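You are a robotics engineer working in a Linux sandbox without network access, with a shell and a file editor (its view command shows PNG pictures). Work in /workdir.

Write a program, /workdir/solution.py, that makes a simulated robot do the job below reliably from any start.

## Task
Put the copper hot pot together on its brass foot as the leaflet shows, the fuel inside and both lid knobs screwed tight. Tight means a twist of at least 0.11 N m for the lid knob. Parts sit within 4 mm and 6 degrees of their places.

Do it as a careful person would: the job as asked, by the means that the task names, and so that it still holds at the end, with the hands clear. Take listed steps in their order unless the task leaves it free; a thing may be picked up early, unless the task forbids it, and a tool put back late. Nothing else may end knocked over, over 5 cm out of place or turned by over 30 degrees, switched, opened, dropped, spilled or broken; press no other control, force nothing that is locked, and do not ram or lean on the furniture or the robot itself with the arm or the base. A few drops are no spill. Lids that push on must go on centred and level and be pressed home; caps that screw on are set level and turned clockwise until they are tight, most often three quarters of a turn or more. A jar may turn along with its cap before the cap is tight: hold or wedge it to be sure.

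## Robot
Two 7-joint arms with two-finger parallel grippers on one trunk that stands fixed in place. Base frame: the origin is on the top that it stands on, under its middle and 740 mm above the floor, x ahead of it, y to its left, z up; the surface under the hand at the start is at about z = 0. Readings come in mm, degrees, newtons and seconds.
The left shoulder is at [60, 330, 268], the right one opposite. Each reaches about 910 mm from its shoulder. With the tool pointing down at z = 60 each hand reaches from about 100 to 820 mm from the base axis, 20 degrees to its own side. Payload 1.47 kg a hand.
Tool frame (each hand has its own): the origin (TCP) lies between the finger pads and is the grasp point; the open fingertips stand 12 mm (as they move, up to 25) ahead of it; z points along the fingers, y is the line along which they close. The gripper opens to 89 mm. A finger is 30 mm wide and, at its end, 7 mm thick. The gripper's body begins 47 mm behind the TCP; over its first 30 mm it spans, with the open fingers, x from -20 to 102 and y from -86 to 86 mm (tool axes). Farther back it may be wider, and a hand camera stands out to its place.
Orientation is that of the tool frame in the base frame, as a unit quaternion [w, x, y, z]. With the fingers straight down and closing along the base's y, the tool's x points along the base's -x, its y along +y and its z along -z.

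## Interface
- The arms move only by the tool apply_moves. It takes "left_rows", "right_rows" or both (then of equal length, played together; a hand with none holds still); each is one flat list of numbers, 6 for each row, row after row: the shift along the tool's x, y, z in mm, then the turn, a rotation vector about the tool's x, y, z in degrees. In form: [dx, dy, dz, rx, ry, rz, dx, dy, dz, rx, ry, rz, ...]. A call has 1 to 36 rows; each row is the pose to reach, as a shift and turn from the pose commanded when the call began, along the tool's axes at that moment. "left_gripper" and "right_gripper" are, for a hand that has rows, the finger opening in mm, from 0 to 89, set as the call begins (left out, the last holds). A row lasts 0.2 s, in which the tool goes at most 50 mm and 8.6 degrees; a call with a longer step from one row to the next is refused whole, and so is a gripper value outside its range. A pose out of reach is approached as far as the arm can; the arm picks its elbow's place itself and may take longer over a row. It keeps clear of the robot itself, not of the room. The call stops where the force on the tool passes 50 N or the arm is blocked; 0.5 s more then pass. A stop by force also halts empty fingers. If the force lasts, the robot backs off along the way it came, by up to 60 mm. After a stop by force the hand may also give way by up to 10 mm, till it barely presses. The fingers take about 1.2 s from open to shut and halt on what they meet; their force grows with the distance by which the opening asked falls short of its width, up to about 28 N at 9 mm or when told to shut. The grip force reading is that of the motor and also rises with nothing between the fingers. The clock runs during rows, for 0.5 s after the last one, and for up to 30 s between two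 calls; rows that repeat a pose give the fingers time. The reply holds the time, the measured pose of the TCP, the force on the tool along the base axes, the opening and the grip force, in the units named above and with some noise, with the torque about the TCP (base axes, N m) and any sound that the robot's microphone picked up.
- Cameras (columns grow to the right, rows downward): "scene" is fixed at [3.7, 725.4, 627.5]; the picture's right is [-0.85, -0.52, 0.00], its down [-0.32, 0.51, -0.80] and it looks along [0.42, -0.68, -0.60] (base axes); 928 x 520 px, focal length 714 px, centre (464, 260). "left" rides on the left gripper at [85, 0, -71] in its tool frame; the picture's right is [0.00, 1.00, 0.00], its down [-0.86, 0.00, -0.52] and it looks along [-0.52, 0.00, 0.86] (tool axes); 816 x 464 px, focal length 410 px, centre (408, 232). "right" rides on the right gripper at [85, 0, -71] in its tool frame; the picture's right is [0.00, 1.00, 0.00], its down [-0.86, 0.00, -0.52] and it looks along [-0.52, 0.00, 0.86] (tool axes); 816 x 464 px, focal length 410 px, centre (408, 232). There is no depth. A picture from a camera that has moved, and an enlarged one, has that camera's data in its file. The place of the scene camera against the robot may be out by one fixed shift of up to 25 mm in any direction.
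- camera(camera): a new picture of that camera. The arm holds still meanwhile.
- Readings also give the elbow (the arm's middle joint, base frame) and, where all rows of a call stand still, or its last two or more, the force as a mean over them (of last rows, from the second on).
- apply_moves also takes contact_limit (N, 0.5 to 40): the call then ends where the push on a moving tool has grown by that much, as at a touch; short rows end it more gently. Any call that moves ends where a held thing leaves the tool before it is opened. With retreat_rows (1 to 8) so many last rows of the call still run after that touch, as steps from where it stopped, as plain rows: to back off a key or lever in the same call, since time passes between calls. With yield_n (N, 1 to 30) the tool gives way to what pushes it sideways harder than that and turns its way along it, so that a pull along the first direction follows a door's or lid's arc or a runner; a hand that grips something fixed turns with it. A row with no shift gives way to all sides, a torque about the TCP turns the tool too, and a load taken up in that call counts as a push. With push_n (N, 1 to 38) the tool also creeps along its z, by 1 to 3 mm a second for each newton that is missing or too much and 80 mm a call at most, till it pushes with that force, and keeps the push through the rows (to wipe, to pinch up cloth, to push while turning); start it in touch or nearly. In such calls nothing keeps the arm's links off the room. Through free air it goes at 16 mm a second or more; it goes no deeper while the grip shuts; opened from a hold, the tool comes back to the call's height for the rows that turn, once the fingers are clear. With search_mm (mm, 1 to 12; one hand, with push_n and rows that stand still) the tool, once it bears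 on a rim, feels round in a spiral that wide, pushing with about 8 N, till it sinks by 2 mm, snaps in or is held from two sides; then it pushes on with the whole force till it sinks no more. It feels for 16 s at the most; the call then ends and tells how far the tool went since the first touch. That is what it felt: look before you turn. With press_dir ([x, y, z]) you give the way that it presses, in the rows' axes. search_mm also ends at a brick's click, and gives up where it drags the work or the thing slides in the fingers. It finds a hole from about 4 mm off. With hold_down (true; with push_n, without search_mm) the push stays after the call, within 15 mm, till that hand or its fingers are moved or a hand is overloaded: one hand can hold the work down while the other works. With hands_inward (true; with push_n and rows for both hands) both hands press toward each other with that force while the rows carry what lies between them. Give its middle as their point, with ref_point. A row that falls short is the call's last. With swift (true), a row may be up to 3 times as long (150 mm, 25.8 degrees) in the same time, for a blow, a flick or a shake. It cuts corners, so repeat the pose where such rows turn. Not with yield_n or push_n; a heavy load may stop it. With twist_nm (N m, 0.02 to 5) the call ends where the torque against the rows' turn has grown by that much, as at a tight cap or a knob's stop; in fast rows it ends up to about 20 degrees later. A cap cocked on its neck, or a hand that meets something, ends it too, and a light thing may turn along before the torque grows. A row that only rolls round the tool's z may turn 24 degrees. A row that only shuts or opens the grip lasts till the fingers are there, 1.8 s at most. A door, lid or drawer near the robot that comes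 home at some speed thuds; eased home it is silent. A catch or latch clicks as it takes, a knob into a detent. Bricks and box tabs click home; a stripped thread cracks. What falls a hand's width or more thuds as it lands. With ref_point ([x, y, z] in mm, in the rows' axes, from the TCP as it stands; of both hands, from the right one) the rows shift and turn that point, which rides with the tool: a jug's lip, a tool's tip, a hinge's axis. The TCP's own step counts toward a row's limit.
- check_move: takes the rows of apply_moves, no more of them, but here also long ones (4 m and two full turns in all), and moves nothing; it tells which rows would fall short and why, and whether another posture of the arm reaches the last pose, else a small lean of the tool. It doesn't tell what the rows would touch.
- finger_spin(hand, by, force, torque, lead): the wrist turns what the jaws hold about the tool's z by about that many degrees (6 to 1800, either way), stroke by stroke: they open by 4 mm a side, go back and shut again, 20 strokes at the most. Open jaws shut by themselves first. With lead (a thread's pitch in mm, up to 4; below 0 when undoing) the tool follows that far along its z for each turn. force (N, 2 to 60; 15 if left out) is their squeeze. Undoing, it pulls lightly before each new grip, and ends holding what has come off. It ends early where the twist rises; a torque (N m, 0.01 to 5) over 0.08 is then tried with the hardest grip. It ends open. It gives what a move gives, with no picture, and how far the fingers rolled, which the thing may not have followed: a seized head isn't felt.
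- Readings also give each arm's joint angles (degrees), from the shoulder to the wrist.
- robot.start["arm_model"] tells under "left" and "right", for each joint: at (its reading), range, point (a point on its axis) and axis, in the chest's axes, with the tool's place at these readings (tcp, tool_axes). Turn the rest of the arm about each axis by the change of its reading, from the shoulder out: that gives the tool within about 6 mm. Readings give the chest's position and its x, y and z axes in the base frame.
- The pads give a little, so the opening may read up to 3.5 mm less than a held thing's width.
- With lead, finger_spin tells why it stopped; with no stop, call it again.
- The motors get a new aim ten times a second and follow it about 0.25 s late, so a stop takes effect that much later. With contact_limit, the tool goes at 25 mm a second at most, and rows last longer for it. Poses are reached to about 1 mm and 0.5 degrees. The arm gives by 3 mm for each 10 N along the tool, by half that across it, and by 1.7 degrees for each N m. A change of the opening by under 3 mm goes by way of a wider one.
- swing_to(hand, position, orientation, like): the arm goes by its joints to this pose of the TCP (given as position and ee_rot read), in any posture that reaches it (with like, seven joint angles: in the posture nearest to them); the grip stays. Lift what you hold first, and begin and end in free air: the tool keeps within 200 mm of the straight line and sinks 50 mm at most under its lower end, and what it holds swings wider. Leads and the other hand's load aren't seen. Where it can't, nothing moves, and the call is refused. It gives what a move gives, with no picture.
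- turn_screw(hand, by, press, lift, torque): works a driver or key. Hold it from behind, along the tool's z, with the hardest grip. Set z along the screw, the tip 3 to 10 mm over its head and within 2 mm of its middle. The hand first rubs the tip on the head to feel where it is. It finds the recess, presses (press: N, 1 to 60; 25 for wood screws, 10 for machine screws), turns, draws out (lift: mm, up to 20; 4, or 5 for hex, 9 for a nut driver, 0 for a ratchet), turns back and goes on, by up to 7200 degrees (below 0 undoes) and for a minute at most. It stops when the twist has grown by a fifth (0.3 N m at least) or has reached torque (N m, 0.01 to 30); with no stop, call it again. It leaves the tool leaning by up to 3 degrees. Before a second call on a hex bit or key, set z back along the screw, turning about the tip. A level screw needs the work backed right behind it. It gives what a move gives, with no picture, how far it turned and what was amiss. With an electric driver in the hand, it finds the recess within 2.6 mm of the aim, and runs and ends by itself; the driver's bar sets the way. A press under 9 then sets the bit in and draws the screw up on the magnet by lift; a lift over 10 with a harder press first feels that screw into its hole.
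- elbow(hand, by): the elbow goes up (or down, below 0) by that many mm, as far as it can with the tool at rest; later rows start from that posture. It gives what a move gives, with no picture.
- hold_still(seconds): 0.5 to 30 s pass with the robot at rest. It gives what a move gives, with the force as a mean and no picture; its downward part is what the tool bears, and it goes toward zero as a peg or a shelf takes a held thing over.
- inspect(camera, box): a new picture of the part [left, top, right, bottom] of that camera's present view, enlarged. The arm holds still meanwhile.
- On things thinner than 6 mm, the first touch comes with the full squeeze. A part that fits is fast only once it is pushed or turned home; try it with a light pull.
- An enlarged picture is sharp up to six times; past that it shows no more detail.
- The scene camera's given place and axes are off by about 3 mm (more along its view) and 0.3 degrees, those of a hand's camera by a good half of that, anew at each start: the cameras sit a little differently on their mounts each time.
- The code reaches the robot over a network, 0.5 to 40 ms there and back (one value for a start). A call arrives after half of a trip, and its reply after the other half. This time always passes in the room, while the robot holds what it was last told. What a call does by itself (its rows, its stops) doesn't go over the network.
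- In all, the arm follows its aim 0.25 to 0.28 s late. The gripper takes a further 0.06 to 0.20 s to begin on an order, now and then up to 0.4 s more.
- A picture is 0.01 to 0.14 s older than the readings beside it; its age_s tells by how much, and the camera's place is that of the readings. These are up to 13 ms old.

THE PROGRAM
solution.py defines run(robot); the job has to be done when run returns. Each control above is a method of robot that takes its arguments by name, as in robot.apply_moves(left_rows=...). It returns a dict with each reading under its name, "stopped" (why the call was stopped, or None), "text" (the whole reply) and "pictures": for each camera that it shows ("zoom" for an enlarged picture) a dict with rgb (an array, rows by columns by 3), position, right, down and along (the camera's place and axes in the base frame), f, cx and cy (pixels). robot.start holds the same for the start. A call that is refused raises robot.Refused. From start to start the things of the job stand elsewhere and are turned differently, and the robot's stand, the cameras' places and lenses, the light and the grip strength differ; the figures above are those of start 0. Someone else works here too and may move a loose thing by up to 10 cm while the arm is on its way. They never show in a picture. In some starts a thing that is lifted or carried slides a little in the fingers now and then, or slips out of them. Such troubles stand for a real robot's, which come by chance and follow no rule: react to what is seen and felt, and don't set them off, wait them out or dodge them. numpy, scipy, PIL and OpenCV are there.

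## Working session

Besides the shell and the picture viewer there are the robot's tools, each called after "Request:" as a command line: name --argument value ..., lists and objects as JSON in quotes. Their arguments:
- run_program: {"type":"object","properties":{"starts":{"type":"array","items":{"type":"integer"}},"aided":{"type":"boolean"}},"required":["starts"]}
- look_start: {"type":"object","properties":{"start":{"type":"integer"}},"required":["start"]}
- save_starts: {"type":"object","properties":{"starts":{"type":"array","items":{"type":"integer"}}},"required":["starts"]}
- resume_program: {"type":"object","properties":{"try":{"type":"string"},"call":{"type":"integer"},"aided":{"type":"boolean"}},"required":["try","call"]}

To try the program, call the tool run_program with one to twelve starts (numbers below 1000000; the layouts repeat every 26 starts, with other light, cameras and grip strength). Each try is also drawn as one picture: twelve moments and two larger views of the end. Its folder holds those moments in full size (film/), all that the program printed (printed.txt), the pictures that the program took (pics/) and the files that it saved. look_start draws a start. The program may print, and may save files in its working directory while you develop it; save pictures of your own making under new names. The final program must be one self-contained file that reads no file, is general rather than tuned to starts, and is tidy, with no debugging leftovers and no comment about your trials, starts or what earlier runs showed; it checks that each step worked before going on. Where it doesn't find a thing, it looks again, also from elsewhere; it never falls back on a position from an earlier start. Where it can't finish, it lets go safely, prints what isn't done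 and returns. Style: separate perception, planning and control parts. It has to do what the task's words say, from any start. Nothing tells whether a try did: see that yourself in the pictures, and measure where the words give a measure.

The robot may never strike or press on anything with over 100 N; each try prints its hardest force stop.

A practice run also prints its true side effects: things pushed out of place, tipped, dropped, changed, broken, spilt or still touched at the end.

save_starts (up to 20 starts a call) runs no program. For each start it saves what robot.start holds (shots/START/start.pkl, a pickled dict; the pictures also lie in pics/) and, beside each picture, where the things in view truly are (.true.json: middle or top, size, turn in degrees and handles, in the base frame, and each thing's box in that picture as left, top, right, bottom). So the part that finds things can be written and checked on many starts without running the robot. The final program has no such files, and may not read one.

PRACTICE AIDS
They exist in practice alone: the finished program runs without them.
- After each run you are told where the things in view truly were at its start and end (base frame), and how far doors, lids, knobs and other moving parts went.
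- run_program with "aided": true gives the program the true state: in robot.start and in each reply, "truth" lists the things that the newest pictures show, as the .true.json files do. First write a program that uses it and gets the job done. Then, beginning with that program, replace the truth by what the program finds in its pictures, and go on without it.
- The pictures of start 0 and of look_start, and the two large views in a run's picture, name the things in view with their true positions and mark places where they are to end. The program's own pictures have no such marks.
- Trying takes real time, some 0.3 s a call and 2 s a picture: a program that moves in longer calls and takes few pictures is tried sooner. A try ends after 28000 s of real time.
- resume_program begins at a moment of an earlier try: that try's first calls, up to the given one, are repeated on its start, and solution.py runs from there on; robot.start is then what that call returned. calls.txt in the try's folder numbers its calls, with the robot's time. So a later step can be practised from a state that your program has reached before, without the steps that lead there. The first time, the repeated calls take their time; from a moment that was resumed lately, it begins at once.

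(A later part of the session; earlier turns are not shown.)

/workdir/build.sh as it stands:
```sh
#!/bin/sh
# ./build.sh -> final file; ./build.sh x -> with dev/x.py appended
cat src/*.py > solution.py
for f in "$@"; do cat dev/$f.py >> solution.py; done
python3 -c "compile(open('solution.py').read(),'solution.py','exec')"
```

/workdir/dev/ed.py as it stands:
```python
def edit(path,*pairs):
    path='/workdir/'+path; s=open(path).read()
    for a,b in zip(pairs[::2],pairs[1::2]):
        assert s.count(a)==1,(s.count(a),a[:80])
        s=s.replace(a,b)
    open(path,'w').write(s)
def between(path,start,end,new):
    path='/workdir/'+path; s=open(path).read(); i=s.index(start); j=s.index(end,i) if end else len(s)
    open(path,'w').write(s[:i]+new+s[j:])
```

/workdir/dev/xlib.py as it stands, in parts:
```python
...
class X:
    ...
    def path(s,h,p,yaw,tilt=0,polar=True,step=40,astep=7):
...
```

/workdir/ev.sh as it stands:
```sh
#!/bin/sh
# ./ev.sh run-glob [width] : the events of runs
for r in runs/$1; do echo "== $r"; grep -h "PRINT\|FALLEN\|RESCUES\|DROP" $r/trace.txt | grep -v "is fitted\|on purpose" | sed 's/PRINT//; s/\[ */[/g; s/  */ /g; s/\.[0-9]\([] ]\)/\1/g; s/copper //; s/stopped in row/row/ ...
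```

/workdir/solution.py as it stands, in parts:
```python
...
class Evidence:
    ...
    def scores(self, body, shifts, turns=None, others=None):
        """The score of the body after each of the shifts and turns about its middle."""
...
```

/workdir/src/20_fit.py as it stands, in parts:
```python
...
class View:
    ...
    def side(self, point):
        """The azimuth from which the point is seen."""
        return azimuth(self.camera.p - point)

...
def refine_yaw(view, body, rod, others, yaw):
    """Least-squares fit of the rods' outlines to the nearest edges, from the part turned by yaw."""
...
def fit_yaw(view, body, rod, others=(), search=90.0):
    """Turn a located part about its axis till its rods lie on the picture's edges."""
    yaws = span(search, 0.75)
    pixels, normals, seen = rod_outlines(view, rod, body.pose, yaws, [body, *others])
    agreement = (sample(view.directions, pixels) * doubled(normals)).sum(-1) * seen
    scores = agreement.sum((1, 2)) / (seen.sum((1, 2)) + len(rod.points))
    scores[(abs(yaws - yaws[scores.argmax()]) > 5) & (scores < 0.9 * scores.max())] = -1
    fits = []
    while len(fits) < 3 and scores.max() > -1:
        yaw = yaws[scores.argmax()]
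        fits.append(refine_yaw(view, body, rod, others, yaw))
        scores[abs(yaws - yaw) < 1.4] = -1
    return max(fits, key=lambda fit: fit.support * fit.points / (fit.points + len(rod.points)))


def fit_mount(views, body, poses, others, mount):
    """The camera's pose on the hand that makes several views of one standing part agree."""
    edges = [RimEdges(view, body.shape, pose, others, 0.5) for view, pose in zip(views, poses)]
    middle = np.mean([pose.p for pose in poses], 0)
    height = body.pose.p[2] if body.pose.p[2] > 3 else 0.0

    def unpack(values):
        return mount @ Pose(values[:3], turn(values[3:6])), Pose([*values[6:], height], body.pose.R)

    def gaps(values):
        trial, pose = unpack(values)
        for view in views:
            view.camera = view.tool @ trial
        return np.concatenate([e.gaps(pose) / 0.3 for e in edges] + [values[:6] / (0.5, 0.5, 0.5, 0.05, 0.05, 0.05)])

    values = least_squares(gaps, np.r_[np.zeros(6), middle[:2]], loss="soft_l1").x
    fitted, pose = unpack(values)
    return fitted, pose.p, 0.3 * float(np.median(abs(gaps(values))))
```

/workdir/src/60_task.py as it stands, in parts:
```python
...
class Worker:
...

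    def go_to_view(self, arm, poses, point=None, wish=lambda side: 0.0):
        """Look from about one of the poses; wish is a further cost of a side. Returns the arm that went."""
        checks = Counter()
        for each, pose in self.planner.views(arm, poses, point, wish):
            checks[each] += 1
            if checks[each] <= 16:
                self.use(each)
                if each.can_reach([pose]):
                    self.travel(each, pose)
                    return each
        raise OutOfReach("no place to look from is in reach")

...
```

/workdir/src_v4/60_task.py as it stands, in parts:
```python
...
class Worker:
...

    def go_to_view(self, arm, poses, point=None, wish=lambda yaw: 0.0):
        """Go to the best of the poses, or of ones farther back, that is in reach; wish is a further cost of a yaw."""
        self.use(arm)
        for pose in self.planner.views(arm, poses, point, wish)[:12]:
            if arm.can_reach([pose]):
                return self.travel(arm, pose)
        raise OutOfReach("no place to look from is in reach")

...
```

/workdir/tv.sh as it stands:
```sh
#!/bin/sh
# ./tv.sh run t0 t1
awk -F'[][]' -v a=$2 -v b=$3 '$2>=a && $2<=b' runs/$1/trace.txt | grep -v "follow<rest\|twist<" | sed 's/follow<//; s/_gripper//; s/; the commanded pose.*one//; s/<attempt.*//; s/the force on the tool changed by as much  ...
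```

```bash
cd /workdir; python3 - <<'E'
import sys; sys.path.insert(0,'dev')
from ed import *
between('src/20_fit.py',"    scores[(abs(yaws - yaws[scores.argmax()])","def fit_mount","""    return refine_yaw(view, body, rod, others, yaws[scores.argmax()])


""")
edit('src/60_task.py',"wish=lambda side: 0.0):\n        \"\"\"Look from about one of the poses; wish is a further cost of a side.","wish=lambda yaw: 0.0):\n        \"\"\"Look from about one of the poses; wish is a further cost of their yaws.")
E
./build.sh; python3 dev/lint.py; awk 'length>120' solution.py; sed -n '/^def fit_yaw/,/^def fit_mount/p' solution.py; ls dev; cat dev/drop.py
```

```text
once: ['__matmul__', '__call__']
undefined: set()
go_to_view unused {'yaw'}
attrs never read: set()
methods never used: []
2309 lines
def fit_yaw(view, body, rod, others=(), search=90.0):
    """Turn a located part about its axis till its rods lie on the picture's edges."""
    yaws = span(search, 0.75)
    pixels, normals, seen = rod_outlines(view, rod, body.pose, yaws, [body, *others])
    agreement = (sample(view.directions, pixels) * doubled(normals)).sum(-1) * seen
    scores = agreement.sum((1, 2)) / (seen.sum((1, 2)) + len(rod.points))
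    return refine_yaw(view, body, rod, others, yaws[scores.argmax()])


def fit_mount(views, body, poses, others, mount):
caught.py
cc4.pkl
depth.py
drop.py
ed.py
env.py
f1.py
f2.py
f3.py
f4.py
g1.py
g2.py
g3.py
g4.py
g5.py
geo.py
lint.py
log.py
lv.py
m4.npy
off1.py
offs.py
probe.py
res.py
s1.py
s2.py
s3.py
s4.py
s5.py
s6.py
s7.py
show.py
t1.py
t2.py
t3.py
t4.py
v.py
x1.py
x2.py
x3.py
x4.py
x5.py
x6.py
x7.py
x8.py
xlib.py
y1.py
y2.py
y3.py
y4.py
y5.py
y6.py


# ---- dev: deliberate drops, to practise the recovery ----
DROP_P=globals().get('DROP_P',{CUP:.4,TABLET:.4,STAND:.5,BOWL:.5,CHIMNEY:.6,LID:.5,KNOB:.5,DAMPER:.7})
_travel=Worker.travel; DROPPED=set(); RNG=[]
def travel(self,arm,goal):
    if not RNG: RNG.append(np.random.default_rng(int(abs(np.array(arm.robot.start['pictures']['left']['rgb'],float).sum()))))
    key=len(self.scene.built)
    if self.load and key not in DROPPED and caller(1) in('seat','start_knob') or self.load and key not in DROPPED and sys._getframe(1).f_code.co_name in('seat','start_knob'):
        DROPPED.add(key)
        if RNG[0].random()<DROP_P[self.load.shape]:
            path=low_route(arm.shoulder,arm.aim,goal,arm.wrist,self.scene.room,self.load.points,self.scene.others())
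            first=next(i for i,p in enumerate(path) if level_distance(p.p,goal.p)<self.load.shape.radius+60)
            k=int(RNG[0].integers(max(first-1,1),max(len(path)+1,2))); start=arm.aim.p
            arm.move(path[:k]); tr('DROP',self.load.shape.name,'at',self.load.body.pose.p,f'{level_distance(arm.aim.p,goal.p):.0f} from goal')
            arm.follow([arm.aim]+path[k:k+6],self.load.width+12); arm.set_fingers(0); arm.passed=(start+arm.tool.p)/2
            raise Setback('dropped on purpose')
    return _travel(self,arm,goal)
Worker.travel=travel
```

```bash
cd /workdir && ./build.sh log && cp -r src src_v5
```

```text
(no output)
```

Request:
run_program --starts '[2011,2014,2015,2016,2017,2018]'

```text
start 2011: the program ran to its end; ended at 690 s after 516 calls; force stops 0; side effects: none; picture: runs/027_start2011/film.png
truly, at the start (base frame, mm): brass foot middle [338.0, 256.0, 7.0], turned -92.0 degrees; fuel cup middle [482.0, 309.0, 11.0], turned 99.0 degrees; fuel tablet middle [353.0, 392.0, 9.0], turned -92.0 degrees; vented stand middle [403.0, 503.0, 29.0], turned 106.0 degrees; copper bowl middle [207.0, 546.0, 38.0], turned 160.0 degrees; copper chimney middle [238.0, 125.0, 35.0], turned -173.0 degrees; ring lid middle [330.0, -34.0, 16.0], turned -9.0 degrees; brass damper middle [313.0, 118.0, 16.0], turned 7.0 degrees; lid knob middle [456.0, -35.0, 13.0], turned -118.0 degrees; lid knob middle [390.0, 108.0, 13.0], turned -119.0 degrees; copper pot leaflet middle [634.0, 278.0, 133.0], turned -91.0 degrees; bitter melon ring middle [375.0, 708.0, 13.0], turned 141.0 degrees; bitter melon ring middle [302.0, 708.0, 13.0], turned 124.0 degrees; bitter melon ring middle [229.0, 708.0, 13.0], turned 107.0 degrees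; slotted divider middle [346.0, -186.0, 37.0], turned 0.0 degrees; food tray middle [266.0, 745.0, 6.0], turned -90.0 degrees
truly, at the end (base frame, mm): brass foot middle [338.0, 256.0, 7.0], turned -92.0 degrees; fuel cup middle [339.0, 256.0, 17.0], turned 99.0 degrees; vented stand middle [338.0, 258.0, 35.0], turned 60.0 degrees; copper bowl middle [339.0, 258.0, 94.0], turned 73.0 degrees; copper chimney middle [339.0, 257.0, 153.0], turned 141.0 degrees; ring lid middle [339.0, 258.0, 122.0], turned 72.0 degrees; brass damper middle [339.0, 256.0, 196.0], turned 38.0 degrees; lid knob middle [359.0, 320.0, 128.0], turned 90.0 degrees; lid knob middle [318.0, 196.0, 128.0], turned 152.0 degrees; bitter melon ring middle [229.0, 708.0, 13.0], turned 107.0 degrees; bitter melon ring middle [156.0, 708.0, 13.0], turned 90.0 degrees; bitter melon ring middle [302.0, 708.0, 13.0], turned 124.0 degrees; food tray middle [266.0, 745.0, 6.0], turned -90.0 degrees; square pot middle [346.0, -475.0, 32.0], turned -90.0 degrees; bitter melon ring middle [375.0, 708.0, 13.0], turned 141.0 degrees
[690] The hot pot is together.

start 2014: the program ran to its end; ended at 659 s after 553 calls; force stops 0; side effects: none; picture: runs/027_start2014/film.png
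truly, at the start (base frame, mm): brass foot middle [261.0, 359.0, 7.0], turned -102.0 degrees; fuel cup middle [423.0, 473.0, 11.0], turned -99.0 degrees; fuel tablet middle [489.0, 402.0, 9.0], turned -165.0 degrees; vented stand middle [443.0, 595.0, 29.0], turned 21.0 degrees; copper bowl middle [199.0, 579.0, 38.0], turned 48.0 degrees; copper chimney middle [466.0, 327.0, 35.0], turned -179.0 degrees; ring lid middle [296.0, 140.0, 16.0], turned 18.0 degrees; brass damper middle [394.0, 325.0, 16.0], turned 93.0 degrees; lid knob middle [386.0, 9.0, 13.0], turned -6.0 degrees; lid knob middle [463.0, 216.0, 13.0], turned 151.0 degrees; slotted divider middle [346.0, -86.0, 37.0], turned 0.0 degrees; slotted divider middle [346.0, -122.0, 37.0], turned 0.0 degrees; slotted divider middle [346.0, -156.0, 37.0], turned 0.0 degrees; divider rack middle [346.0, -139.0, 14.0], turned -90.0 degrees; slotted divider middle [346.0, -192.0, 37.0], turned 0.0 degrees; copper pot leaflet middle [630.0, 339.0, 133.0], turned -89.0 degrees
truly, at the end (base frame, mm): brass foot middle [261.0, 359.0, 7.0], turned -102.0 degrees; fuel cup middle [261.0, 358.0, 17.0], turned -114.0 degrees; vented stand middle [261.0, 359.0, 35.0], turned 1.0 degrees; copper bowl middle [262.0, 359.0, 94.0], turned -92.0 degrees; copper chimney middle [262.0, 358.0, 153.0], turned -166.0 degrees; ring lid middle [262.0, 359.0, 122.0], turned 86.0 degrees; brass damper middle [261.0, 358.0, 196.0], turned 108.0 degrees; lid knob middle [266.0, 424.0, 128.0], turned -105.0 degrees; lid knob middle [257.0, 294.0, 128.0], turned -7.0 degrees; bitter melon ring middle [229.0, 808.0, 13.0], turned 107.0 degrees; bitter melon ring middle [157.0, 808.0, 13.0], turned 90.0 degrees; bitter melon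 ring middle [303.0, 808.0, 13.0], turned 124.0 degrees; bitter melon ring middle [375.0, 808.0, 13.0], turned 141.0 degrees; food tray middle [266.0, 845.0, 6.0], turned -90.0 degrees; square pot middle [346.0, -375.0, 32.0], turned -90.0 degrees; pierced corn round middle [303.0, 882.0, 17.0], turned 124.0 degrees
[659] The hot pot is together.

start 2015: the program ran to its end; ended at 623 s after 472 calls; force stops 0; side effects: none; picture: runs/027_start2015/film.png
truly, at the start (base frame, mm): brass foot middle [309.0, 74.0, 7.0], turned 145.0 degrees; fuel cup middle [477.0, 197.0, 11.0], turned 102.0 degrees; fuel tablet middle [468.0, 66.0, 9.0], turned -68.0 degrees; vented stand middle [444.0, 317.0, 29.0], turned 88.0 degrees; copper bowl middle [240.0, 291.0, 38.0], turned 104.0 degrees; copper chimney middle [471.0, -12.0, 35.0], turned -123.0 degrees; ring lid middle [303.0, -127.0, 16.0], turned -90.0 degrees; brass damper middle [342.0, -273.0, 16.0], turned 11.0 degrees; lid knob middle [478.0, -99.0, 13.0], turned -41.0 degrees; lid knob middle [475.0, -245.0, 13.0], turned 74.0 degrees; copper pot leaflet middle [630.0, 70.0, 133.0], turned -90.0 degrees; slotted divider middle [346.0, -386.0, 37.0], turned 0.0 degrees; divider rack middle [346.0, -439.0, 14.0], turned -90.0 degrees; bitter melon ring middle [375.0, 508.0, 13.0], turned 141.0 degrees; bitter melon ring middle [303.0, 508.0, 13.0], turned 124.0 degrees; bitter melon ring middle [229.0, 508.0, 13.0], turned 107.0 degrees
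truly, at the end (base frame, mm): brass foot middle [309.0, 74.0, 7.0], turned 145.0 degrees; fuel cup middle [310.0, 73.0, 17.0], turned 87.0 degrees; fuel tablet middle [309.0, 73.0, 19.0], turned -84.0 degrees; vented stand middle [310.0, 74.0, 35.0], turned 41.0 degrees; copper bowl middle [310.0, 75.0, 94.0], turned 149.0 degrees; copper chimney middle [309.0, 74.0, 153.0], turned -124.0 degrees; ring lid middle [308.0, 73.0, 122.0], turned -32.0 degrees; brass damper middle [308.0, 74.0, 196.0], turned 56.0 degrees; lid knob middle [253.0, 107.0, 128.0], turned 7.0 degrees; lid knob middle [364.0, 39.0, 128.0], turned 25.0 degrees; pierced corn round middle [229.0, 582.0, 17.0], turned 107.0 degrees; pierced corn round middle [157.0, 582.0, 17.0], turned 90.0 degrees; pierced corn round middle [303.0, 582.0, 17.0], turned 124.0 degrees; pierced lotus slice middle [208.0, 695.0, 12.0], turned 141.0 degrees; bitter melon ring middle [229.0, 508.0, 13.0], turned 107.0 degrees; fish cake tube middle [131.0, 695.0, 17.0], turned 141.0 degrees
[623] The hot pot is together.

start 2016: the program ran to its end; ended at 649 s after 525 calls; force stops 0; side effects: none; picture: runs/027_start2016/film.png
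truly, at the start (base frame, mm): brass foot middle [283.0, 409.0, 7.0], turned -106.0 degrees; fuel cup middle [467.0, 441.0, 11.0], turned 23.0 degrees; fuel tablet middle [337.0, 272.0, 9.0], turned 117.0 degrees; vented stand middle [459.0, 705.0, 29.0], turned -27.0 degrees; copper bowl middle [218.0, 612.0, 38.0], turned -98.0 degrees; copper chimney middle [359.0, 548.0, 35.0], turned 171.0 degrees; ring lid middle [319.0, 136.0, 16.0], turned 87.0 degrees; brass damper middle [460.0, 596.0, 16.0], turned -56.0 degrees; lid knob middle [449.0, 284.0, 13.0], turned 73.0 degrees; lid knob middle [443.0, 96.0, 13.0], turned 170.0 degrees; slotted divider middle [346.0, -36.0, 37.0], turned 0.0 degrees; slotted divider middle [346.0, -71.0, 37.0], turned 0.0 degrees; slotted divider middle [346.0, -106.0, 37.0], turned 0.0 degrees; slotted divider middle [346.0, -141.0, 37.0], turned 0.0 degrees; divider rack middle [346.0, -89.0, 14.0], turned -90.0 degrees; copper pot leaflet middle [632.0, 409.0, 133.0], turned -89.0 degrees
truly, at the end (base frame, mm): brass foot middle [283.0, 409.0, 7.0], turned -106.0 degrees; fuel cup middle [283.0, 409.0, 17.0], turned 39.0 degrees; vented stand middle [284.0, 409.0, 35.0], turned 16.0 degrees; copper bowl middle [285.0, 410.0, 94.0], turned -78.0 degrees; copper chimney middle [284.0, 409.0, 153.0], turned 153.0 degrees; ring lid middle [285.0, 410.0, 122.0], turned 102.0 degrees; brass damper middle [285.0, 410.0, 196.0], turned -71.0 degrees; lid knob middle [298.0, 346.0, 128.0], turned -49.0 degrees; lid knob middle [271.0, 473.0, 128.0], turned 70.0 degrees; bitter melon ring middle [375.0, 858.0, 13.0], turned 141.0 degrees; food tray middle [266.0, 895.0, 6.0], turned -90.0 degrees; square pot middle [346.0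, -325.0, 32.0], turned -90.0 degrees
[649] The hot pot is together.

start 2017: the program ran to its end; ended at 623 s after 481 calls; force stops 0; side effects: none; picture: runs/027_start2017/film.png
truly, at the start (base frame, mm): brass foot middle [251.0, 67.0, 7.0], turned 124.0 degrees; fuel cup middle [406.0, 131.0, 11.0], turned 56.0 degrees; fuel tablet middle [388.0, 50.0, 9.0], turned 1.0 degrees; vented stand middle [486.0, 327.0, 29.0], turned -89.0 degrees; copper bowl middle [336.0, 275.0, 38.0], turned -3.0 degrees; copper chimney middle [469.0, 12.0, 35.0], turned 84.0 degrees; ring lid middle [302.0, -168.0, 16.0], turned 37.0 degrees; brass damper middle [456.0, -141.0, 16.0], turned 92.0 degrees; lid knob middle [527.0, -211.0, 13.0], turned 8.0 degrees; lid knob middle [503.0, -260.0, 13.0], turned -151.0 degrees; copper pot leaflet middle [633.0, 39.0, 133.0], turned -88.0 degrees; slotted divider middle [346.0, -386.0, 37.0], turned 0.0 degrees; slotted divider middle [346.0, -422.0, 37.0], turned 0.0 degrees; bitter melon ring middle [375.0, 508.0, 13.0], turned 141.0 degrees; bitter melon ring middle [303.0, 508.0, 13.0], turned 124.0 degrees
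truly, at the end (base frame, mm): brass foot middle [252.0, 67.0, 7.0], turned 124.0 degrees; fuel cup middle [253.0, 67.0, 17.0], turned 25.0 degrees; fuel tablet middle [253.0, 65.0, 19.0], turned -14.0 degrees; vented stand middle [252.0, 67.0, 35.0], turned -150.0 degrees; copper bowl middle [253.0, 68.0, 94.0], turned -32.0 degrees; copper chimney middle [253.0, 68.0, 153.0], turned 66.0 degrees; ring lid middle [252.0, 66.0, 122.0], turned -32.0 degrees; brass damper middle [253.0, 68.0, 196.0], turned 137.0 degrees; lid knob middle [307.0, 31.0, 128.0], turned -85.0 degrees; lid knob middle [197.0, 101.0, 128.0], turned -4.0 degrees; pierced corn round middle [229.0, 582.0, 17.0], turned 107.0 degrees; pierced corn round middle [157.0, 582.0, 17.0], turned 90.0 degrees; pierced corn round middle [303.0, 582.0, 17.0], turned 124.0 degrees; pierced lotus slice middle [208.0, 695.0, 12.0], turned 141.0 degrees; bitter melon ring middle [229.0, 508.0, 13.0], turned 107.0 degrees; fish cake tube middle [131.0, 695.0, 17.0], turned 141.0 degrees
[622] The hot pot is together.

start 2018: the program ran to its end; ended at 582 s after 454 calls; force stops 0; side effects: none; picture: runs/027_start2018/film.png
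truly, at the start (base frame, mm): brass foot middle [290.0, 333.0, 7.0], turned -97.0 degrees; fuel cup middle [468.0, 332.0, 11.0], turned 44.0 degrees; fuel tablet middle [434.0, 420.0, 9.0], turned 148.0 degrees; vented stand middle [529.0, 595.0, 29.0], turned 6.0 degrees; copper bowl middle [221.0, 531.0, 38.0], turned 176.0 degrees; copper chimney middle [415.0, 252.0, 35.0], turned 88.0 degrees; ring lid middle [304.0, 108.0, 16.0], turned -161.0 degrees; brass damper middle [470.0, 154.0, 16.0], turned -143.0 degrees; lid knob middle [480.0, 63.0, 13.0], turned 170.0 degrees; lid knob middle [513.0, 10.0, 13.0], turned -164.0 degrees; slotted divider middle [346.0, -136.0, 37.0], turned 0.0 degrees; slotted divider middle [346.0, -172.0, 37.0], turned 0.0 degrees; copper pot leaflet middle [630.0, 320.0, 133.0], turned -90.0 degrees; slotted divider middle [346.0, -206.0, 37.0], turned 0.0 degrees; divider rack middle [346.0, -189.0, 14.0], turned -90.0 degrees; slotted divider middle [346.0, -242.0, 37.0], turned 0.0 degrees
truly, at the end (base frame, mm): brass foot middle [291.0, 333.0, 7.0], turned -97.0 degrees; fuel cup middle [290.0, 333.0, 17.0], turned 59.0 degrees; vented stand middle [290.0, 333.0, 35.0], turned 94.0 degrees; copper bowl middle [289.0, 333.0, 94.0], turned 89.0 degrees; copper chimney middle [290.0, 333.0, 153.0], turned 103.0 degrees; ring lid middle [289.0, 333.0, 122.0], turned -91.0 degrees; brass damper middle [290.0, 333.0, 196.0], turned -113.0 degrees; lid knob middle [288.0, 268.0, 128.0], turned 53.0 degrees; lid knob middle [289.0, 398.0, 128.0], turned -16.0 degrees; bitter melon ring middle [229.0, 758.0, 13.0], turned 107.0 degrees; bitter melon ring middle [303.0, 758.0, 13.0], turned 124.0 degrees; food tray middle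 [266.0, 795.0, 6.0], turned -90.0 degrees; bitter melon ring middle [375.0, 758.0, 13.0], turned 141.0 degrees; square pot middle [346.0, -425.0, 32.0], turned -90.0 degrees; pierced corn round middle [303.0, 832.0, 17.0], turned 124.0 degrees; pierced corn round middle [375.0, 832.0, 17.0], turned 141.0 degrees
[582] The hot pot is together.
```

```bash
cd /workdir && ./ev.sh '027_*' 170 | grep -v "hot pot is" | uniq | head -70
```

```text
== runs/027_start2011
[197] Setback: row 8 (left hand): the held thing left the tool.
[225] FALLEN 0 [35, 36, 37] chimney at [336. 170. 35.] reach 41 -> [311 161 23] tilt 94 sup 0.82 cpu 10 truth []
[225] Moving the chimney to a free place; it is tilted by 94 degrees.
[225] RESCUES 325 [('l', '2 w70 lean 4 rest 1.7'), ('l', '2 w70 lean 4 rest 1.7')] cpu 2
[274] FALLEN 1 [38, 39, 40] chimney at [407 448 40] reach 41 -> [424 466 23. ] tilt 94 sup 0.84 cpu 5 truth []
[274] Moving the chimney to a free place; it is tilted by 94 degrees.
[274] RESCUES 639 [('l', '0 w44 lean 19 rest 0.5'), ('l', '0 w44 lean 34 rest 0.1')] cpu 1
[512] The knob is tight at 0.20 N m.
[655] The knob is tight at 0.17 N m.
== runs/027_start2014
[142] Setback: row 8 (left hand): the held thing left the tool.
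[206] Setback: row 12 (left hand): the held thing left the tool.
[465] The knob is tight at 0.21 N m.
[624] The knob is tight at 0.18 N m.
== runs/027_start2015
[239] The ring lid stopped 3 mm over its seat.
[407] The knob is tight at 0.20 N m.
[550] The knob is tight at 0.17 N m.
== runs/027_start2016
[85] Setback: the fuel cup is no longer under the hand.
[96] The fuel cup is not where it was.
[411] The knob is tight at 0.18 N m.
[433] Setback: row 9 (left hand): the held thing left the tool.
[595] The knob is tight at 0.18 N m.
== runs/027_start2017
[414] The knob is tight at 0.18 N m.
[569] The knob is tight at 0.18 N m.
== runs/027_start2018
[137] The vented stand is not where it was.
[405] The knob is tight at 0.17 N m.
[546] The knob is tight at 0.18 N m.
```

```bash
cd /workdir && ./build.sh log drop
```

```text
(no output)
```

Request:
run_program --starts '[2019,2020,2021,2022]' --aided true

```text
start 2019: the program ran to its end; ended at 1003 s after 736 calls; force stops 0; side effects: none; picture: runs/028_start2019/film.png
truly, at the start (base frame, mm): brass foot middle [287.0, 362.0, 7.0], turned -85.0 degrees; fuel cup middle [365.0, 228.0, 11.0], turned 173.0 degrees; fuel tablet middle [425.0, 500.0, 9.0], turned 173.0 degrees; vented stand middle [316.0, 605.0, 29.0], turned -127.0 degrees; copper bowl middle [138.0, 562.0, 38.0], turned -176.0 degrees; copper chimney middle [475.0, 310.0, 35.0], turned 91.0 degrees; ring lid middle [189.0, 159.0, 16.0], turned 89.0 degrees; brass damper middle [342.0, 104.0, 16.0], turned 13.0 degrees; lid knob middle [324.0, 24.0, 13.0], turned 134.0 degrees; lid knob middle [391.0, 42.0, 13.0], turned 151.0 degrees; slotted divider middle [346.0, -86.0, 37.0], turned 0.0 degrees; slotted divider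 middle [346.0, -122.0, 37.0], turned 0.0 degrees; slotted divider middle [346.0, -156.0, 37.0], turned 0.0 degrees; divider rack middle [346.0, -139.0, 14.0], turned -90.0 degrees; copper pot leaflet middle [627.0, 368.0, 133.0], turned -92.0 degrees; slotted divider middle [346.0, -192.0, 37.0], turned 0.0 degrees
truly, at the end (base frame, mm): brass foot middle [287.0, 362.0, 7.0], turned -85.0 degrees; vented stand middle [288.0, 363.0, 35.0], turned -154.0 degrees; copper bowl middle [290.0, 363.0, 94.0], turned 93.0 degrees; copper chimney middle [290.0, 363.0, 153.0], turned 112.0 degrees; ring lid middle [292.0, 363.0, 122.0], turned 93.0 degrees; brass damper middle [342.0, 104.0, 16.0], turned 13.0 degrees; lid knob middle [289.0, 428.0, 128.0], turned 75.0 degrees; lid knob middle [158.0, 305.0, 12.0], turned -116.0 degrees; square pot middle [346.0, -375.0, 32.0], turned -90.0 degrees
[1002] Not done: lid knob, brass damper. Given up because there is no way to take the lid knob.

start 2020: the program ran to its end; ended at 896 s after 657 calls; force stops 0; side effects: none; picture: runs/028_start2020/film.png
truly, at the start (base frame, mm): brass foot middle [258.0, 198.0, 7.0], turned -81.0 degrees; fuel cup middle [454.0, 288.0, 11.0], turned -56.0 degrees; fuel tablet middle [408.0, 210.0, 9.0], turned 104.0 degrees; vented stand middle [395.0, 425.0, 29.0], turned 92.0 degrees; copper bowl middle [236.0, 422.0, 38.0], turned -101.0 degrees; copper chimney middle [433.0, 116.0, 35.0], turned 104.0 degrees; ring lid middle [180.0, -32.0, 16.0], turned 14.0 degrees; brass damper middle [523.0, -186.0, 16.0], turned -122.0 degrees; lid knob middle [481.0, -69.0, 13.0], turned -103.0 degrees; lid knob middle [340.0, 72.0, 13.0], turned 32.0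 degrees; copper pot leaflet middle [632.0, 161.0, 133.0], turned -89.0 degrees; bitter melon ring middle [375.0, 608.0, 13.0], turned 141.0 degrees; bitter melon ring middle [302.0, 608.0, 13.0], turned 124.0 degrees; food tray middle [266.0, 645.0, 6.0], turned -90.0 degrees; pierced corn round middle [375.0, 682.0, 17.0], turned 141.0 degrees; pierced corn round middle [302.0, 682.0, 17.0], turned 124.0 degrees
truly, at the end (base frame, mm): brass foot middle [258.0, 198.0, 7.0], turned -81.0 degrees; fuel cup middle [258.0, 198.0, 17.0], turned -69.0 degrees; vented stand middle [257.0, 198.0, 35.0], turned 45.0 degrees; copper bowl middle [257.0, 196.0, 94.0], turned -119.0 degrees; copper chimney middle [257.0, 197.0, 153.0], turned 102.0 degrees; ring lid middle [258.0, 198.0, 122.0], turned 61.0 degrees; brass damper middle [258.0, 197.0, 196.0], turned -68.0 degrees; lid knob middle [289.0, 255.0, 128.0], turned 59.0 degrees; lid knob middle [227.0, 141.0, 128.0], turned -71.0 degrees; bitter melon ring middle [229.0, 608.0, 13.0], turned 107.0 degrees; pierced corn round middle [229.0, 682.0, 17.0], turned 107.0 degrees; bitter melon ring middle [156.0, 608.0, 13.0], turned 90.0 degrees; bitter melon ring middle [302.0, 608.0, 13.0], turned 124.0 degrees; pierced corn round middle [156.0, 682.0, 17.0], turned 90.0 degrees; pierced corn round middle [302.0, 682.0, 17.0], turned 124.0 degrees; food tray middle [266.0, 645.0, 6.0], turned -90.0 degrees
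[896] The hot pot is together.

start 2021: the program ran to its end; ended at 4338 s after 2296 calls; force stops 0; side effects: none; picture: runs/028_start2021/film.png
truly, at the start (base frame, mm): brass foot middle [213.0, 88.0, 7.0], turned -57.0 degrees; fuel cup middle [412.0, 181.0, 11.0], turned 40.0 degrees; fuel tablet middle [366.0, 8.0, 9.0], turned -13.0 degrees; vented stand middle [464.0, 329.0, 29.0], turned 96.0 degrees; copper bowl middle [286.0, 329.0, 38.0], turned -98.0 degrees; copper chimney middle [467.0, 16.0, 35.0], turned 91.0 degrees; ring lid middle [298.0, -225.0, 16.0], turned -65.0 degrees; brass damper middle [473.0, -238.0, 16.0], turned -153.0 degrees; lid knob middle [377.0, -53.0, 13.0], turned 58.0 degrees; lid knob middle [369.0, 65.0, 13.0], turned -128.0 degrees; copper pot leaflet middle [628.0, 45.0, 133.0], turned -91.0 degrees; slotted divider middle [346.0, -386.0, 37.0], turned 0.0 degrees; slotted divider middle [346.0, -422.0, 37.0], turned 0.0 degrees; slotted divider middle [346.0, -456.0, 37.0], turned 0.0 degrees; bitter melon ring middle [375.0, 508.0, 13.0], turned 141.0 degrees; divider rack middle [346.0, -439.0, 14.0], turned -90.0 degrees
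truly, at the end (base frame, mm): brass foot middle [212.0, 87.0, 7.0], turned -57.0 degrees; fuel cup middle [212.0, 87.0, 17.0], turned 9.0 degrees; vented stand middle [210.0, 87.0, 35.0], turned 31.0 degrees; copper bowl middle [211.0, 87.0, 94.0], turned -148.0 degrees; copper chimney middle [212.0, 87.0, 153.0], turned 107.0 degrees; ring lid middle [213.0, 88.0, 122.0], turned 32.0 degrees; brass damper middle [213.0, 87.0, 196.0], turned -93.0 degrees; lid knob middle [158.0, 53.0, 128.0], turned 137.0 degrees; lid knob middle [268.0, 122.0, 128.0], turned -94.0 degrees; food tray middle [266.0, 545.0, 6.0], turned -90.0 degrees; square pot middle [346.0, -675.0, 32.0], turned -90.0 degrees; slotted divider middle [346.0, -492.0, 37.0], turned 0.0 degrees; slotted divider middle [346.0, -456.0, 37.0], turned 0.0 degrees; bitter melon ring middle [375.0, 508.0, 13.0], turned 141.0 degrees; slotted divider middle [346.0, -422.0, 37.0], turned 0.0 degrees; divider rack middle [346.0, -439.0, 14.0], turned -90.0 degrees
[4338] The hot pot is together.

start 2022: the program ran to its end; ended at 1255 s after 920 calls; force stops 0; side effects: none; picture: runs/028_start2022/film.png
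truly, at the start (base frame, mm): brass foot middle [248.0, 420.0, 7.0], turned -90.0 degrees; fuel cup middle [432.0, 509.0, 11.0], turned 102.0 degrees; fuel tablet middle [407.0, 434.0, 9.0], turned -10.0 degrees; vented stand middle [357.0, 641.0, 29.0], turned 94.0 degrees; copper bowl middle [51.0, 571.0, 38.0], turned -172.0 degrees; copper chimney middle [427.0, 339.0, 35.0], turned 84.0 degrees; ring lid middle [246.0, 144.0, 16.0], turned -162.0 degrees; brass damper middle [453.0, 126.0, 16.0], turned -100.0 degrees; lid knob middle [263.0, 576.0, 13.0], turned 92.0 degrees; lid knob middle [106.0, 426.0, 13.0], turned 38.0 degrees; slotted divider middle [296.0, -36.0, 37.0], turned 0.0 degrees; slotted divider middle [296.0, -71.0, 37.0], turned 0.0 degrees; bitter melon ring middle [106.0, 858.0, 13.0], turned 90.0 degrees; slotted divider middle [296.0, -106.0, 37.0], turned 0.0 degrees; bitter melon ring middle [179.0, 858.0, 13.0], turned 107.0 degrees; slotted divider middle [296.0, -141.0, 37.0], turned 0.0 degrees
truly, at the end (base frame, mm): brass foot middle [248.0, 420.0, 7.0], turned -90.0 degrees; fuel cup middle [248.0, 420.0, 17.0], turned 78.0 degrees; vented stand middle [249.0, 420.0, 35.0], turned 105.0 degrees; copper bowl middle [249.0, 420.0, 94.0], turned 104.0 degrees; copper chimney middle [248.0, 420.0, 153.0], turned 120.0 degrees; ring lid middle [248.0, 420.0, 122.0], turned -76.0 degrees; brass damper middle [248.0, 420.0, 196.0], turned -35.0 degrees; lid knob middle [232.0, 483.0, 128.0], turned 122.0 degrees; lid knob middle [265.0, 357.0, 128.0], turned -68.0 degrees; bitter melon ring middle [252.0, 858.0, 13.0], turned 124.0 degrees; bitter melon ring middle [179.0, 858.0, 13.0], turned 107.0 degrees; bitter melon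 ring middle [325.0, 858.0, 13.0], turned 141.0 degrees; bitter melon ring middle [106.0, 858.0, 13.0], turned 90.0 degrees; food tray middle [216.0, 895.0, 6.0], turned -90.0 degrees; square pot middle [296.0, -325.0, 32.0], turned -90.0 degrees; pierced corn round middle [252.0, 932.0, 17.0], turned 124.0 degrees
[1255] The hot pot is together.
```

```bash
cd /workdir && ./ev.sh '028_start2019' 170 | grep -v "hot pot is" | uniq | head -40;  ./ev.sh '028_start2021' 150 | grep -v "hot pot is" | uniq | cut -c1-150 | head -90
```

```text
== runs/028_start2019
[67] Setback: the arm fell short.
[164] DROP bowl at [269. 390 79] 33 from goal
[201] FALLEN 0 [27, 28, 29] bowl at [83. 347 37] reach 64 -> [80 341 75] tilt 97 sup 0.16 cpu 13 truth [([234.0, 408.0, 72], 54)]
[233] FALLEN 1 [30, 31, 32] bowl at [317. 744. 37] reach 64 -> [300 800 77] tilt 115 sup 0.14 cpu 11 truth [([234.0, 408.0, 72], 54)]
[265] FALLEN 2 [34, 35, 36] bowl at [171 700. 37] reach 64 -> [213 722 78] tilt 118 sup 0.16 cpu 10 truth [([234.0, 408.0, 72], 54)]
[304] FALLEN 3 [37, 38, 39, 40] bowl at [286 362 32. ] reach 170 -> [234 407 72] tilt 54 sup 0.67 cpu 29 truth [([234.0, 408.0, 72], 54)]
[346] FALLEN 4 [41, 42, 43] bowl at [234 407 72] reach 64 -> [233 408 71] tilt 54 sup 0.68 cpu 18 truth [([234.0, 408.0, 72], 54)]
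[346] Moving the bowl to a free place; it is tilted by 54 degrees.
[346] RESCUES 391 [('l', '0 w44 lean 15 rest 0.0'), ('l', '0 w44 lean 15 rest 0.1')] cpu 1
[420] Setback: the fittings of the bowl cannot be made out.
[538] Setback: the fingers closed to 0 mm on the lid knob.
[554] The lid knob is not where it was.
[705] The knob is tight at 0.21 N m.
[730] DROP lid knob at [282 298. 137] 1 from goal
[775] FALLEN 5 [85, 86, 87] lid knob at [157 297 12] reach 24 -> [155. 303 12] tilt 27 sup 0.54 cpu 15 truth [([288.0, 426.0, 128], 0), ([158.0, 305.0, 12], 68)]
[775] Moving the lid knob to a free place; it is tilted by 27 degrees.
[775] RESCUES 178 [('l', '2 w25 lean 27 rest 0.0'), ('l', '2 w25 lean 37 rest 0.0')] cpu 1
[806] Setback: the fingers did not get round the lid knob.
[847] FALLEN 6 [88, 89, 90] lid knob at [155. 303 12] reach 24 -> [156 305 13] tilt 68 sup 0.74 cpu 12 truth [([288.0, 426.0, 128], 0), ([158.0, 305.0, 12], 68)]
[847] Moving the lid knob to a free place; it is tilted by 68 degrees.
[847] RESCUES 47 [('l', '4 w25 lean 26 rest 0.1'), ('l', '4 w25 lean 26 rest 0.1')] cpu 1
[865] Setback: there is no way to take the lid knob.
[897] FALLEN 7 [91, 92, 93] lid knob at [156 305 13] reach 24 -> [154 302 12] tilt 24 sup 0.53 cpu 8 truth [([288.0, 426.0, 128], 0), ([158.0, 305.0, 12], 68)]
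[897] Moving the lid knob to a free place; it is tilted by 24 degrees.
[897] RESCUES 189 [('l', '2 w25 lean 34 rest 0.0'), ('l', '2 w25 lean 50 rest 0.0')] cpu 0
[919] Setback: the fingers did not get round the lid knob.
[948] FALLEN 8 [94, 95, 96] lid knob at [154 302 12] reach 24 -> [157 304 14] tilt 68 sup 0.73 cpu 10 truth [([289.0, 428.0, 128], 0), ([158.0, 305.0, 12], 68)]
[948] Moving the lid knob to a free place; it is tilted by 68 degrees.
[948] RESCUES 50 [('l', '4 w25 lean 26 rest 0.1'), ('r', '4 w25 lean 16 rest 0.5')] cpu 1
[966] Setback: there is no way to take the lid knob.
[985] FALLEN 9 [97, 98, 99] lid knob at [157 304 14] reach 24 -> [158 303 16] tilt 69 sup 0.72 cpu 11 truth [([289.0, 428.0, 128], 0), ([158.0, 305.0, 12], 68)]
[985] Moving the lid knob to a free place; it is tilted by 69 degrees.
[985] RESCUES 97 [('l', '3 w25 lean 28 rest 0.5'), ('l', '3 w25 lean 28 rest 0.5')] cpu 1
[1002] Not done: lid knob, brass damper. Given up because there is no way to take the lid knob.
== runs/028_start2021
[202] DROP chimney at [301 12 135] 116 from goal
[242] FALLEN 0 [34, 35, 36, 37] chimney at [213 87 65] reach 131 -> [217 77 97] tilt 159 sup 0.35 cpu 37 truth [([449.0, 269.0, 23], 94)]
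[290] FALLEN 1 [38, 39, 40] chimney at [217 77 97] reach 41 -> [217 68 93] tilt 33 sup 0.36 cpu 13 truth [([449.0, 269.0, 23], 94)]
[349] FALLEN 2 [47, 48, 49] chimney at [439. 266. 35.] reach 41 -> [449 269. 23] tilt 94 sup 0.85 cpu 6 truth [([449.0, 269.0, 23], 94)]
[349] Moving the chimney to a free place; it is tilted by 94 degrees.
[349] RESCUES 796 [('l', '0 w44 lean 34 rest 0.1'), ('l', '0 w44 lean 49 rest 0.1')] cpu 1
[476] DROP lid knob at [338 103 103] 72 from goal
[520] FALLEN 3 [68, 69, 70, 71] lid knob at [213 87 94] reach 103 -> [249 21 20] tilt 78 sup 0.29 cpu 58 truth [([355.0, 87.0, 13], 90), ([369.0, 65.0
[608] FALLEN 4 [78, 79, 80] lid knob at [628 391 12] reach 24 -> [623 408. 10] tilt 65 sup 0.28 cpu 9 truth [([355.0, 87.0, 13], 90), ([369.0, 65.0, 1
[635] FALLEN 5 [81, 82, 83] lid knob at [6 35 12] reach 24 -> [4 10 16] tilt 53 sup 0.32 cpu 12 truth [([355.0, 87.0, 13], 90), ([369.0, 65.0, 13], 0)
[666] FALLEN 6 [84, 85, 86] lid knob at [42 4. 12] reach 24 -> [39 8 13] tilt 58 sup 0.37 cpu 14 truth [([355.0, 87.0, 13], 90), ([369.0, 65.0, 13], 0
[728] FALLEN 7 [93, 94, 95] lid knob at [351. 109 12] reach 24 -> [355 87 13. ] tilt 91 sup 0.80 cpu 17 truth [([355.0, 87.0, 13], 90), ([369.0, 65.0,
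[728] Moving the lid knob to a free place; it is tilted by 91 degrees.
[728] RESCUES 200 [('l', '0 w25 lean 31 rest 0.1'), ('l', '0 w25 lean 31 rest 0.1')] cpu 1
[926] The knob is tight at 0.18 N m.
[967] DROP lid knob at [317 127 150. ] 49 from goal
[990] FALLEN 8 [107, 108, 109] lid knob at [226. -114 12] reach 24 -> [226. -114 25. ] tilt 0 sup 0.00 cpu 1 truth [([156.0, 53.0, 128], 0), ([170.0, 
[1027] FALLEN 9 [111, 112, 113, 114] lid knob at [213 87 94] reach 103 -> [156 52 92] tilt 137 sup 0.27 cpu 37 truth [([156.0, 53.0, 128], 0), ([170.0
[1102] FALLEN 10 [121, 122, 123] lid knob at [171. 326. 12] reach 24 -> [169 322 12] tilt 179 sup 0.87 cpu 5 truth [([156.0, 53.0, 128], 0), ([170.0, 
[1102] Moving the lid knob to a free place; it is tilted by 179 degrees.
[1102] RESCUES 112 [('l', '3 w25 lean 31 rest 2.5'), ('l', '3 w25 lean 31 rest 2.5')] cpu 0
[1145] FALLEN 11 [124, 125, 126] lid knob at [359 247 20] reach 24 -> [357 254 12] tilt 69 sup 0.89 cpu 7 truth [([156.0, 53.0, 128], 0), ([357.0, 254
[1145] Moving the lid knob to a free place; it is tilted by 69 degrees.
[1145] RESCUES 400 [('l', '0 w25 lean 9 rest 0.1'), ('l', '0 w25 lean 24 rest 0.0')] cpu 0
[1199] Setback: row 14 (left hand): the held thing left the tool.
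[1217] FALLEN 12 [133, 134, 135] lid knob at [354 167 12] reach 24 -> [350 169 12] tilt 91 sup 0.86 cpu 8 truth [([156.0, 53.0, 128], 0), ([350.0, 170
[1217] Moving the lid knob to a free place; it is tilted by 91 degrees.
[1217] RESCUES 396 [('l', '1 w25 lean 15 rest 0.9'), ('l', '1 w25 lean 22 rest 0.5')] cpu 1
[1257] FALLEN 13 [136, 137, 138] lid knob at [360 184 15] reach 24 -> [355 173 12] tilt 90 sup 0.87 cpu 8 truth [([156.0, 53.0, 128], 0), ([355.0, 173
[1257] Moving the lid knob to a free place; it is tilted by 90 degrees.
[1257] RESCUES 397 [('l', '0 w25 lean 15 rest 0.5'), ('l', '0 w25 lean 15 rest 0.5')] cpu 1
[1531] Setback: the knob does not come tight.
[1546] FALLEN 14 [146, 147, 148] lid knob at [266 123 130] reach 24 -> [267 123 127] tilt 0 sup 0.92 cpu 22 truth [([155.0, 57.0, 128], 0), ([268.0, 1
[1782] Setback: the knob does not come tight.
[1797] FALLEN 15 [150, 151, 152] lid knob at [267 123 127] reach 24 -> [267 125 127] tilt 0 sup 0.90 cpu 23 truth [([150.0, 56.0, 128], 0), ([267.0, 1
[2040] Setback: the knob does not come tight.
[2057] FALLEN 16 [154, 155, 156] lid knob at [266 124 127] reach 24 -> [268 125 128] tilt 1 sup 0.91 cpu 24 truth [([150.0, 55.0, 128], 0), ([268.0, 1
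[2294] Setback: the knob does not come tight.
[2310] FALLEN 17 [158, 159, 160] lid knob at [268. 125. 127] reach 24 -> [266 126 127] tilt 0 sup 0.94 cpu 23 truth [([150.0, 55.0, 128], 0), ([267.0,
[2546] Setback: the knob does not come tight.
[2560] FALLEN 18 [162, 163, 164] lid knob at [266 125 127] reach 24 -> [266 126 127] tilt 0 sup 0.91 cpu 28 truth [([150.0, 55.0, 128], 0), ([267.0, 1
[2793] Setback: the knob does not come tight.
[2809] FALLEN 19 [166, 167, 168] lid knob at [266 126 127] reach 24 -> [265 126 127] tilt 1 sup 0.91 cpu 37 truth [([150.0, 55.0, 128], 0), ([266.0, 1
[3055] Setback: the knob does not come tight.
[3071] FALLEN 20 [170, 171, 172] lid knob at [265 126 127] reach 24 -> [265 127 127] tilt 0 sup 0.91 cpu 36 truth [([150.0, 54.0, 128], 0), ([265.0, 1
[3316] Setback: the knob does not come tight.
[3334] FALLEN 21 [174, 175, 176] lid knob at [264 127. 127] reach 24 -> [265 127 127] tilt 1 sup 0.90 cpu 37 truth [([150.0, 54.0, 128], 0), ([266.0, 
[3570] Setback: the knob does not come tight.
[3587] FALLEN 22 [178, 179, 180] lid knob at [265 127 127] reach 24 -> [264 128 127] tilt 0 sup 0.90 cpu 22 truth [([150.0, 54.0, 128], 0), ([264.0, 1
[3817] Setback: the knob does not come tight.
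[3832] FALLEN 23 [182, 183, 184] lid knob at [264. 127 127] reach 24 -> [264 129. 128] tilt 0 sup 0.90 cpu 19 truth [([150.0, 53.0, 128], 0), ([264.0,
[4055] Setback: the knob does not come tight.
[4070] FALLEN 24 [186, 187, 188] lid knob at [263 128 127] reach 24 -> [263 129. 127] tilt 1 sup 0.90 cpu 22 truth [([150.0, 53.0, 128], 0), ([264.0, 
[4070] Moving the lid knob to a free place; it is tilted by 1 degrees.
[4070] RESCUES 200 [('r', '0 w25 lean 15 rest 0.0'), ('r', '0 w25 lean 1 rest 0.0')] cpu 0
[4268] The knob is tight at 0.18 N m.
```

```bash
cd /workdir && ./tv.sh 028_start2021 1257 1330 200 | grep -v "check\|travel<" | cut -c1-185 | head -60; grep "FALLEN \(14\|15\|24\)" runs/028_start2021/trace.txt | sed 's/.*truth//'
```

```text
[1257.6] look 138 views_round<look_closely<search
[1257.6] FALLEN 13 [136, 137, 138] lid knob at [360.3 184.1 15.1] reach 24 -> [355.1 173.2 12.6] tilt 90 sup 0.87
[1257.6] PRINT Moving the lid knob to a free place; it is tilted by 90 degrees.
[1257.6] RESCUES 397 [('l', '0.7 w25 lean 15 rest 0.5'), ('l', '0.9 w25 lean 15 rest 0.5')]
[1273.8] mv l 1 {'left': 37.0} -> [345. 143.3 118.4] yaw 252 J7 -58 w 36.8 F [0.1, 0.6, 0.5] Tz -0.02 set_fingers<rescue<fetch J [ 23 -10 17 147 -14 49 -57]
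[1278.1] mv l 19 {'contact_limit': 5} -> [352.2 166.2 32.2] yaw 252 J7 -48 w 36.6 F [-0.1, 0.6, 0.4] Tz -0.01 rescue<fetch<fit J [ 19 2 15 151 -28 33 -48]
[1279.3] mv l 1 {'left': 0.0} -> [352.2 166.1 32.3] yaw 252 J7 -48 w 24.5 F [-0.1, -0.1, 0.0] Tz 0.0 set_fingers<rescue<fetch J [ 19 2 15 151 -28 33 -48]
[1281.6] mv l 9 {} -> [352.2 166.2 120. ] yaw 252 J7 -61 w 24.5 F [-0.2, 0.0, -0.4] Tz -0.01 move<line<rescue J [ 21 -12 15 149 -14 49 -61]
[1287.0] mv l 15 {'contact_limit': 4} -> [360.5 198.1 31.7] yaw 270 J7 -160 w 24.5 F [-0.1, -0.1, -0.2] Tz 0.01 stopped in row 10 (left hand): TOUCH; the commanded pose now lies on the 
[1288.1] mv l 1 {'left': 38.5} -> [360.4 198. 31.6] yaw 270 J7 -160 w 38.1 F [-0.7, 0.2, -0.2] Tz 0.01 set_fingers<let_go<release J [ 25 10 -28 153 76 57 -159]
[1289.5] mv l 4 {} -> [358.6 198.8 69.5] yaw -90 J7 -150 w 38.1 F [-0.1, 0.1, 0.5] Tz 0.01 move<line<rise J [ 25 0 -28 156 68 55 -150]
[1296.2] look 139 audit<fetch<fit
[1296.2] fit_standing 139 brass foot guess [213.4 87.4 0. ] -> [213.6 87.7 0. ] yaw 0.0 tilt 0.0 sup 0.85 n 122
[1300.0] look 140 look_at<knob_is_home<knob_is_home
[1300.0] look 141 knob_is_home<knob_is_home<audit
[1300.0] fit_standing 141 ring lid guess [212.3 86. 106.4] -> [212.1 86. 106.4] yaw 30.2 tilt 0.0 sup 0.89 n 223
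[1300.0] fit_standing 141 copper chimney guess [214.3 85.7 118.5] -> [214. 85.6 118.5] yaw 29.4 tilt 0.0 sup 0.89 n 113
[1300.0] fit_yaw 141 copper bowl guess [213.1 85.8 56.2] -> [213.1 85.8 56.2] yaw 29.7 tilt 0.0 sup 0.40 n 48
[1300.0] fit_standing 140 lid knob guess [156.2 53.5 115.2] -> [156.2 53.5 115. ] yaw 0.0 tilt 0.2 sup 0.96 n 119
[1300.0] KNOB True lid [ -1.3 -1.4 106.4] twist 0.4 r 64.6 z 8.6
[1300.0] plan lid knob [361. 183.4 0. ] ('left', 'cost 0.13 best 0.13 yaw -60 lean 0.0 final 70 stroke 80', array([268.3, 118.7, 115.9])) 240
[1306.2] look 142 look_at<examine<fetch
[1306.2] fit_standing 142 lid knob guess [361. 183.4 0. ] -> [358.9 191.9 0.2] yaw 16.7 tilt 0.0 sup 0.91 n 130
[1307.8] mv l 3 {'left': 41.0} -> [357.6 191.8 62.5] yaw -60 J7 -42 w 40.9 F [-0.8, -0.6, 0.4] Tz -0.02 move<line<grip J [ -5 -9 31 157 9 30 -42]
[1308.6] look 143 look_at<grip<pick
[1308.6] fit_standing 143 lid knob guess [358.9 191.9 0.2] -> [358.8 192. 0.5] yaw 16.7 tilt 0.0 sup 0.89 n 132
[1310.8] mv l 7 {'contact_limit': 4} -> [358.4 192.5 34.7] yaw -60 J7 -38 w 40.9 F [0.0, -0.2, -0.5] Tz -0.01 lower<grip<pick J [ -6 -2 32 158 3 23 -38]
[1312.2] mv l 1 {'left': 0.0} -> [358.3 192.5 34.6] yaw -60 J7 -38 w 24.8 F [0.0, -0.5, 0.7] Tz 0.0 set_fingers<grip<pick J [ -6 -2 32 158 3 23 -37]
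[1313.1] mv l 2 {} -> [357.9 192.1 51.2] yaw -60 J7 -41 w 24.8 F [-0.6, 0.3, -0.6] Tz 0.02 move<line<rise J [ -5 -6 31 157 7 27 -40]
[1318.0] look 144 start_knob<fit_knob<fit
[1318.0] fit_standing 144 ring lid guess [212.1 86. 106.4] -> [212.3 86. 106.4] yaw 30.1 tilt 0.0 sup 0.86 n 129
[1318.0] look 145 start_knob<fit_knob<fit
[1318.0] fit_held 145 lid knob guess [269.4 119.3 140. ] -> [269.7 120.1 140.1] yaw 146.6 tilt 1.2 sup 0.93 n 116
[1318.0] fit_yaw 145 ring lid guess [212.3 86. 106.4] -> [212.3 86. 106.4] yaw 34.1 tilt 0.0 sup 0.50 n 22
[1319.4] mv l 1 {} -> [266. 121.5 161.8] yaw 70 J7 81 w 24.8 F [-0.3, -0.3, -0.2] Tz 0.01 move<line<settle J [-10 -49 51 154 40 67 81]
[1323.1] mv l 12 {'push_n': 6} -> [266.4 121.1 159.6] yaw 70 J7 81 w 24.8 F [-1.4, -0.4, 3.7] Tz -0.02 start_knob<fit_knob<fit J [-10 -48 51 154 40 67 81]
[1324.8] mv l 6 {'push_n': 6} -> [266.7 121. 159.6] yaw 70 J7 81 w 24.8 F [-0.8, 1.3, 6.5] Tz 0.02 start_knob<fit_knob<fit J [-10 -48 51 154 40 67 81]
 [([155.0, 57.0, 128.0], 0), ([268.0, 124.0, 128.0], 0)]
 [([150.0, 56.0, 128.0], 0), ([267.0, 125.0, 128.0], 0)]
 [([150.0, 53.0, 128.0], 0), ([264.0, 129.0, 128.0], 0)]
```

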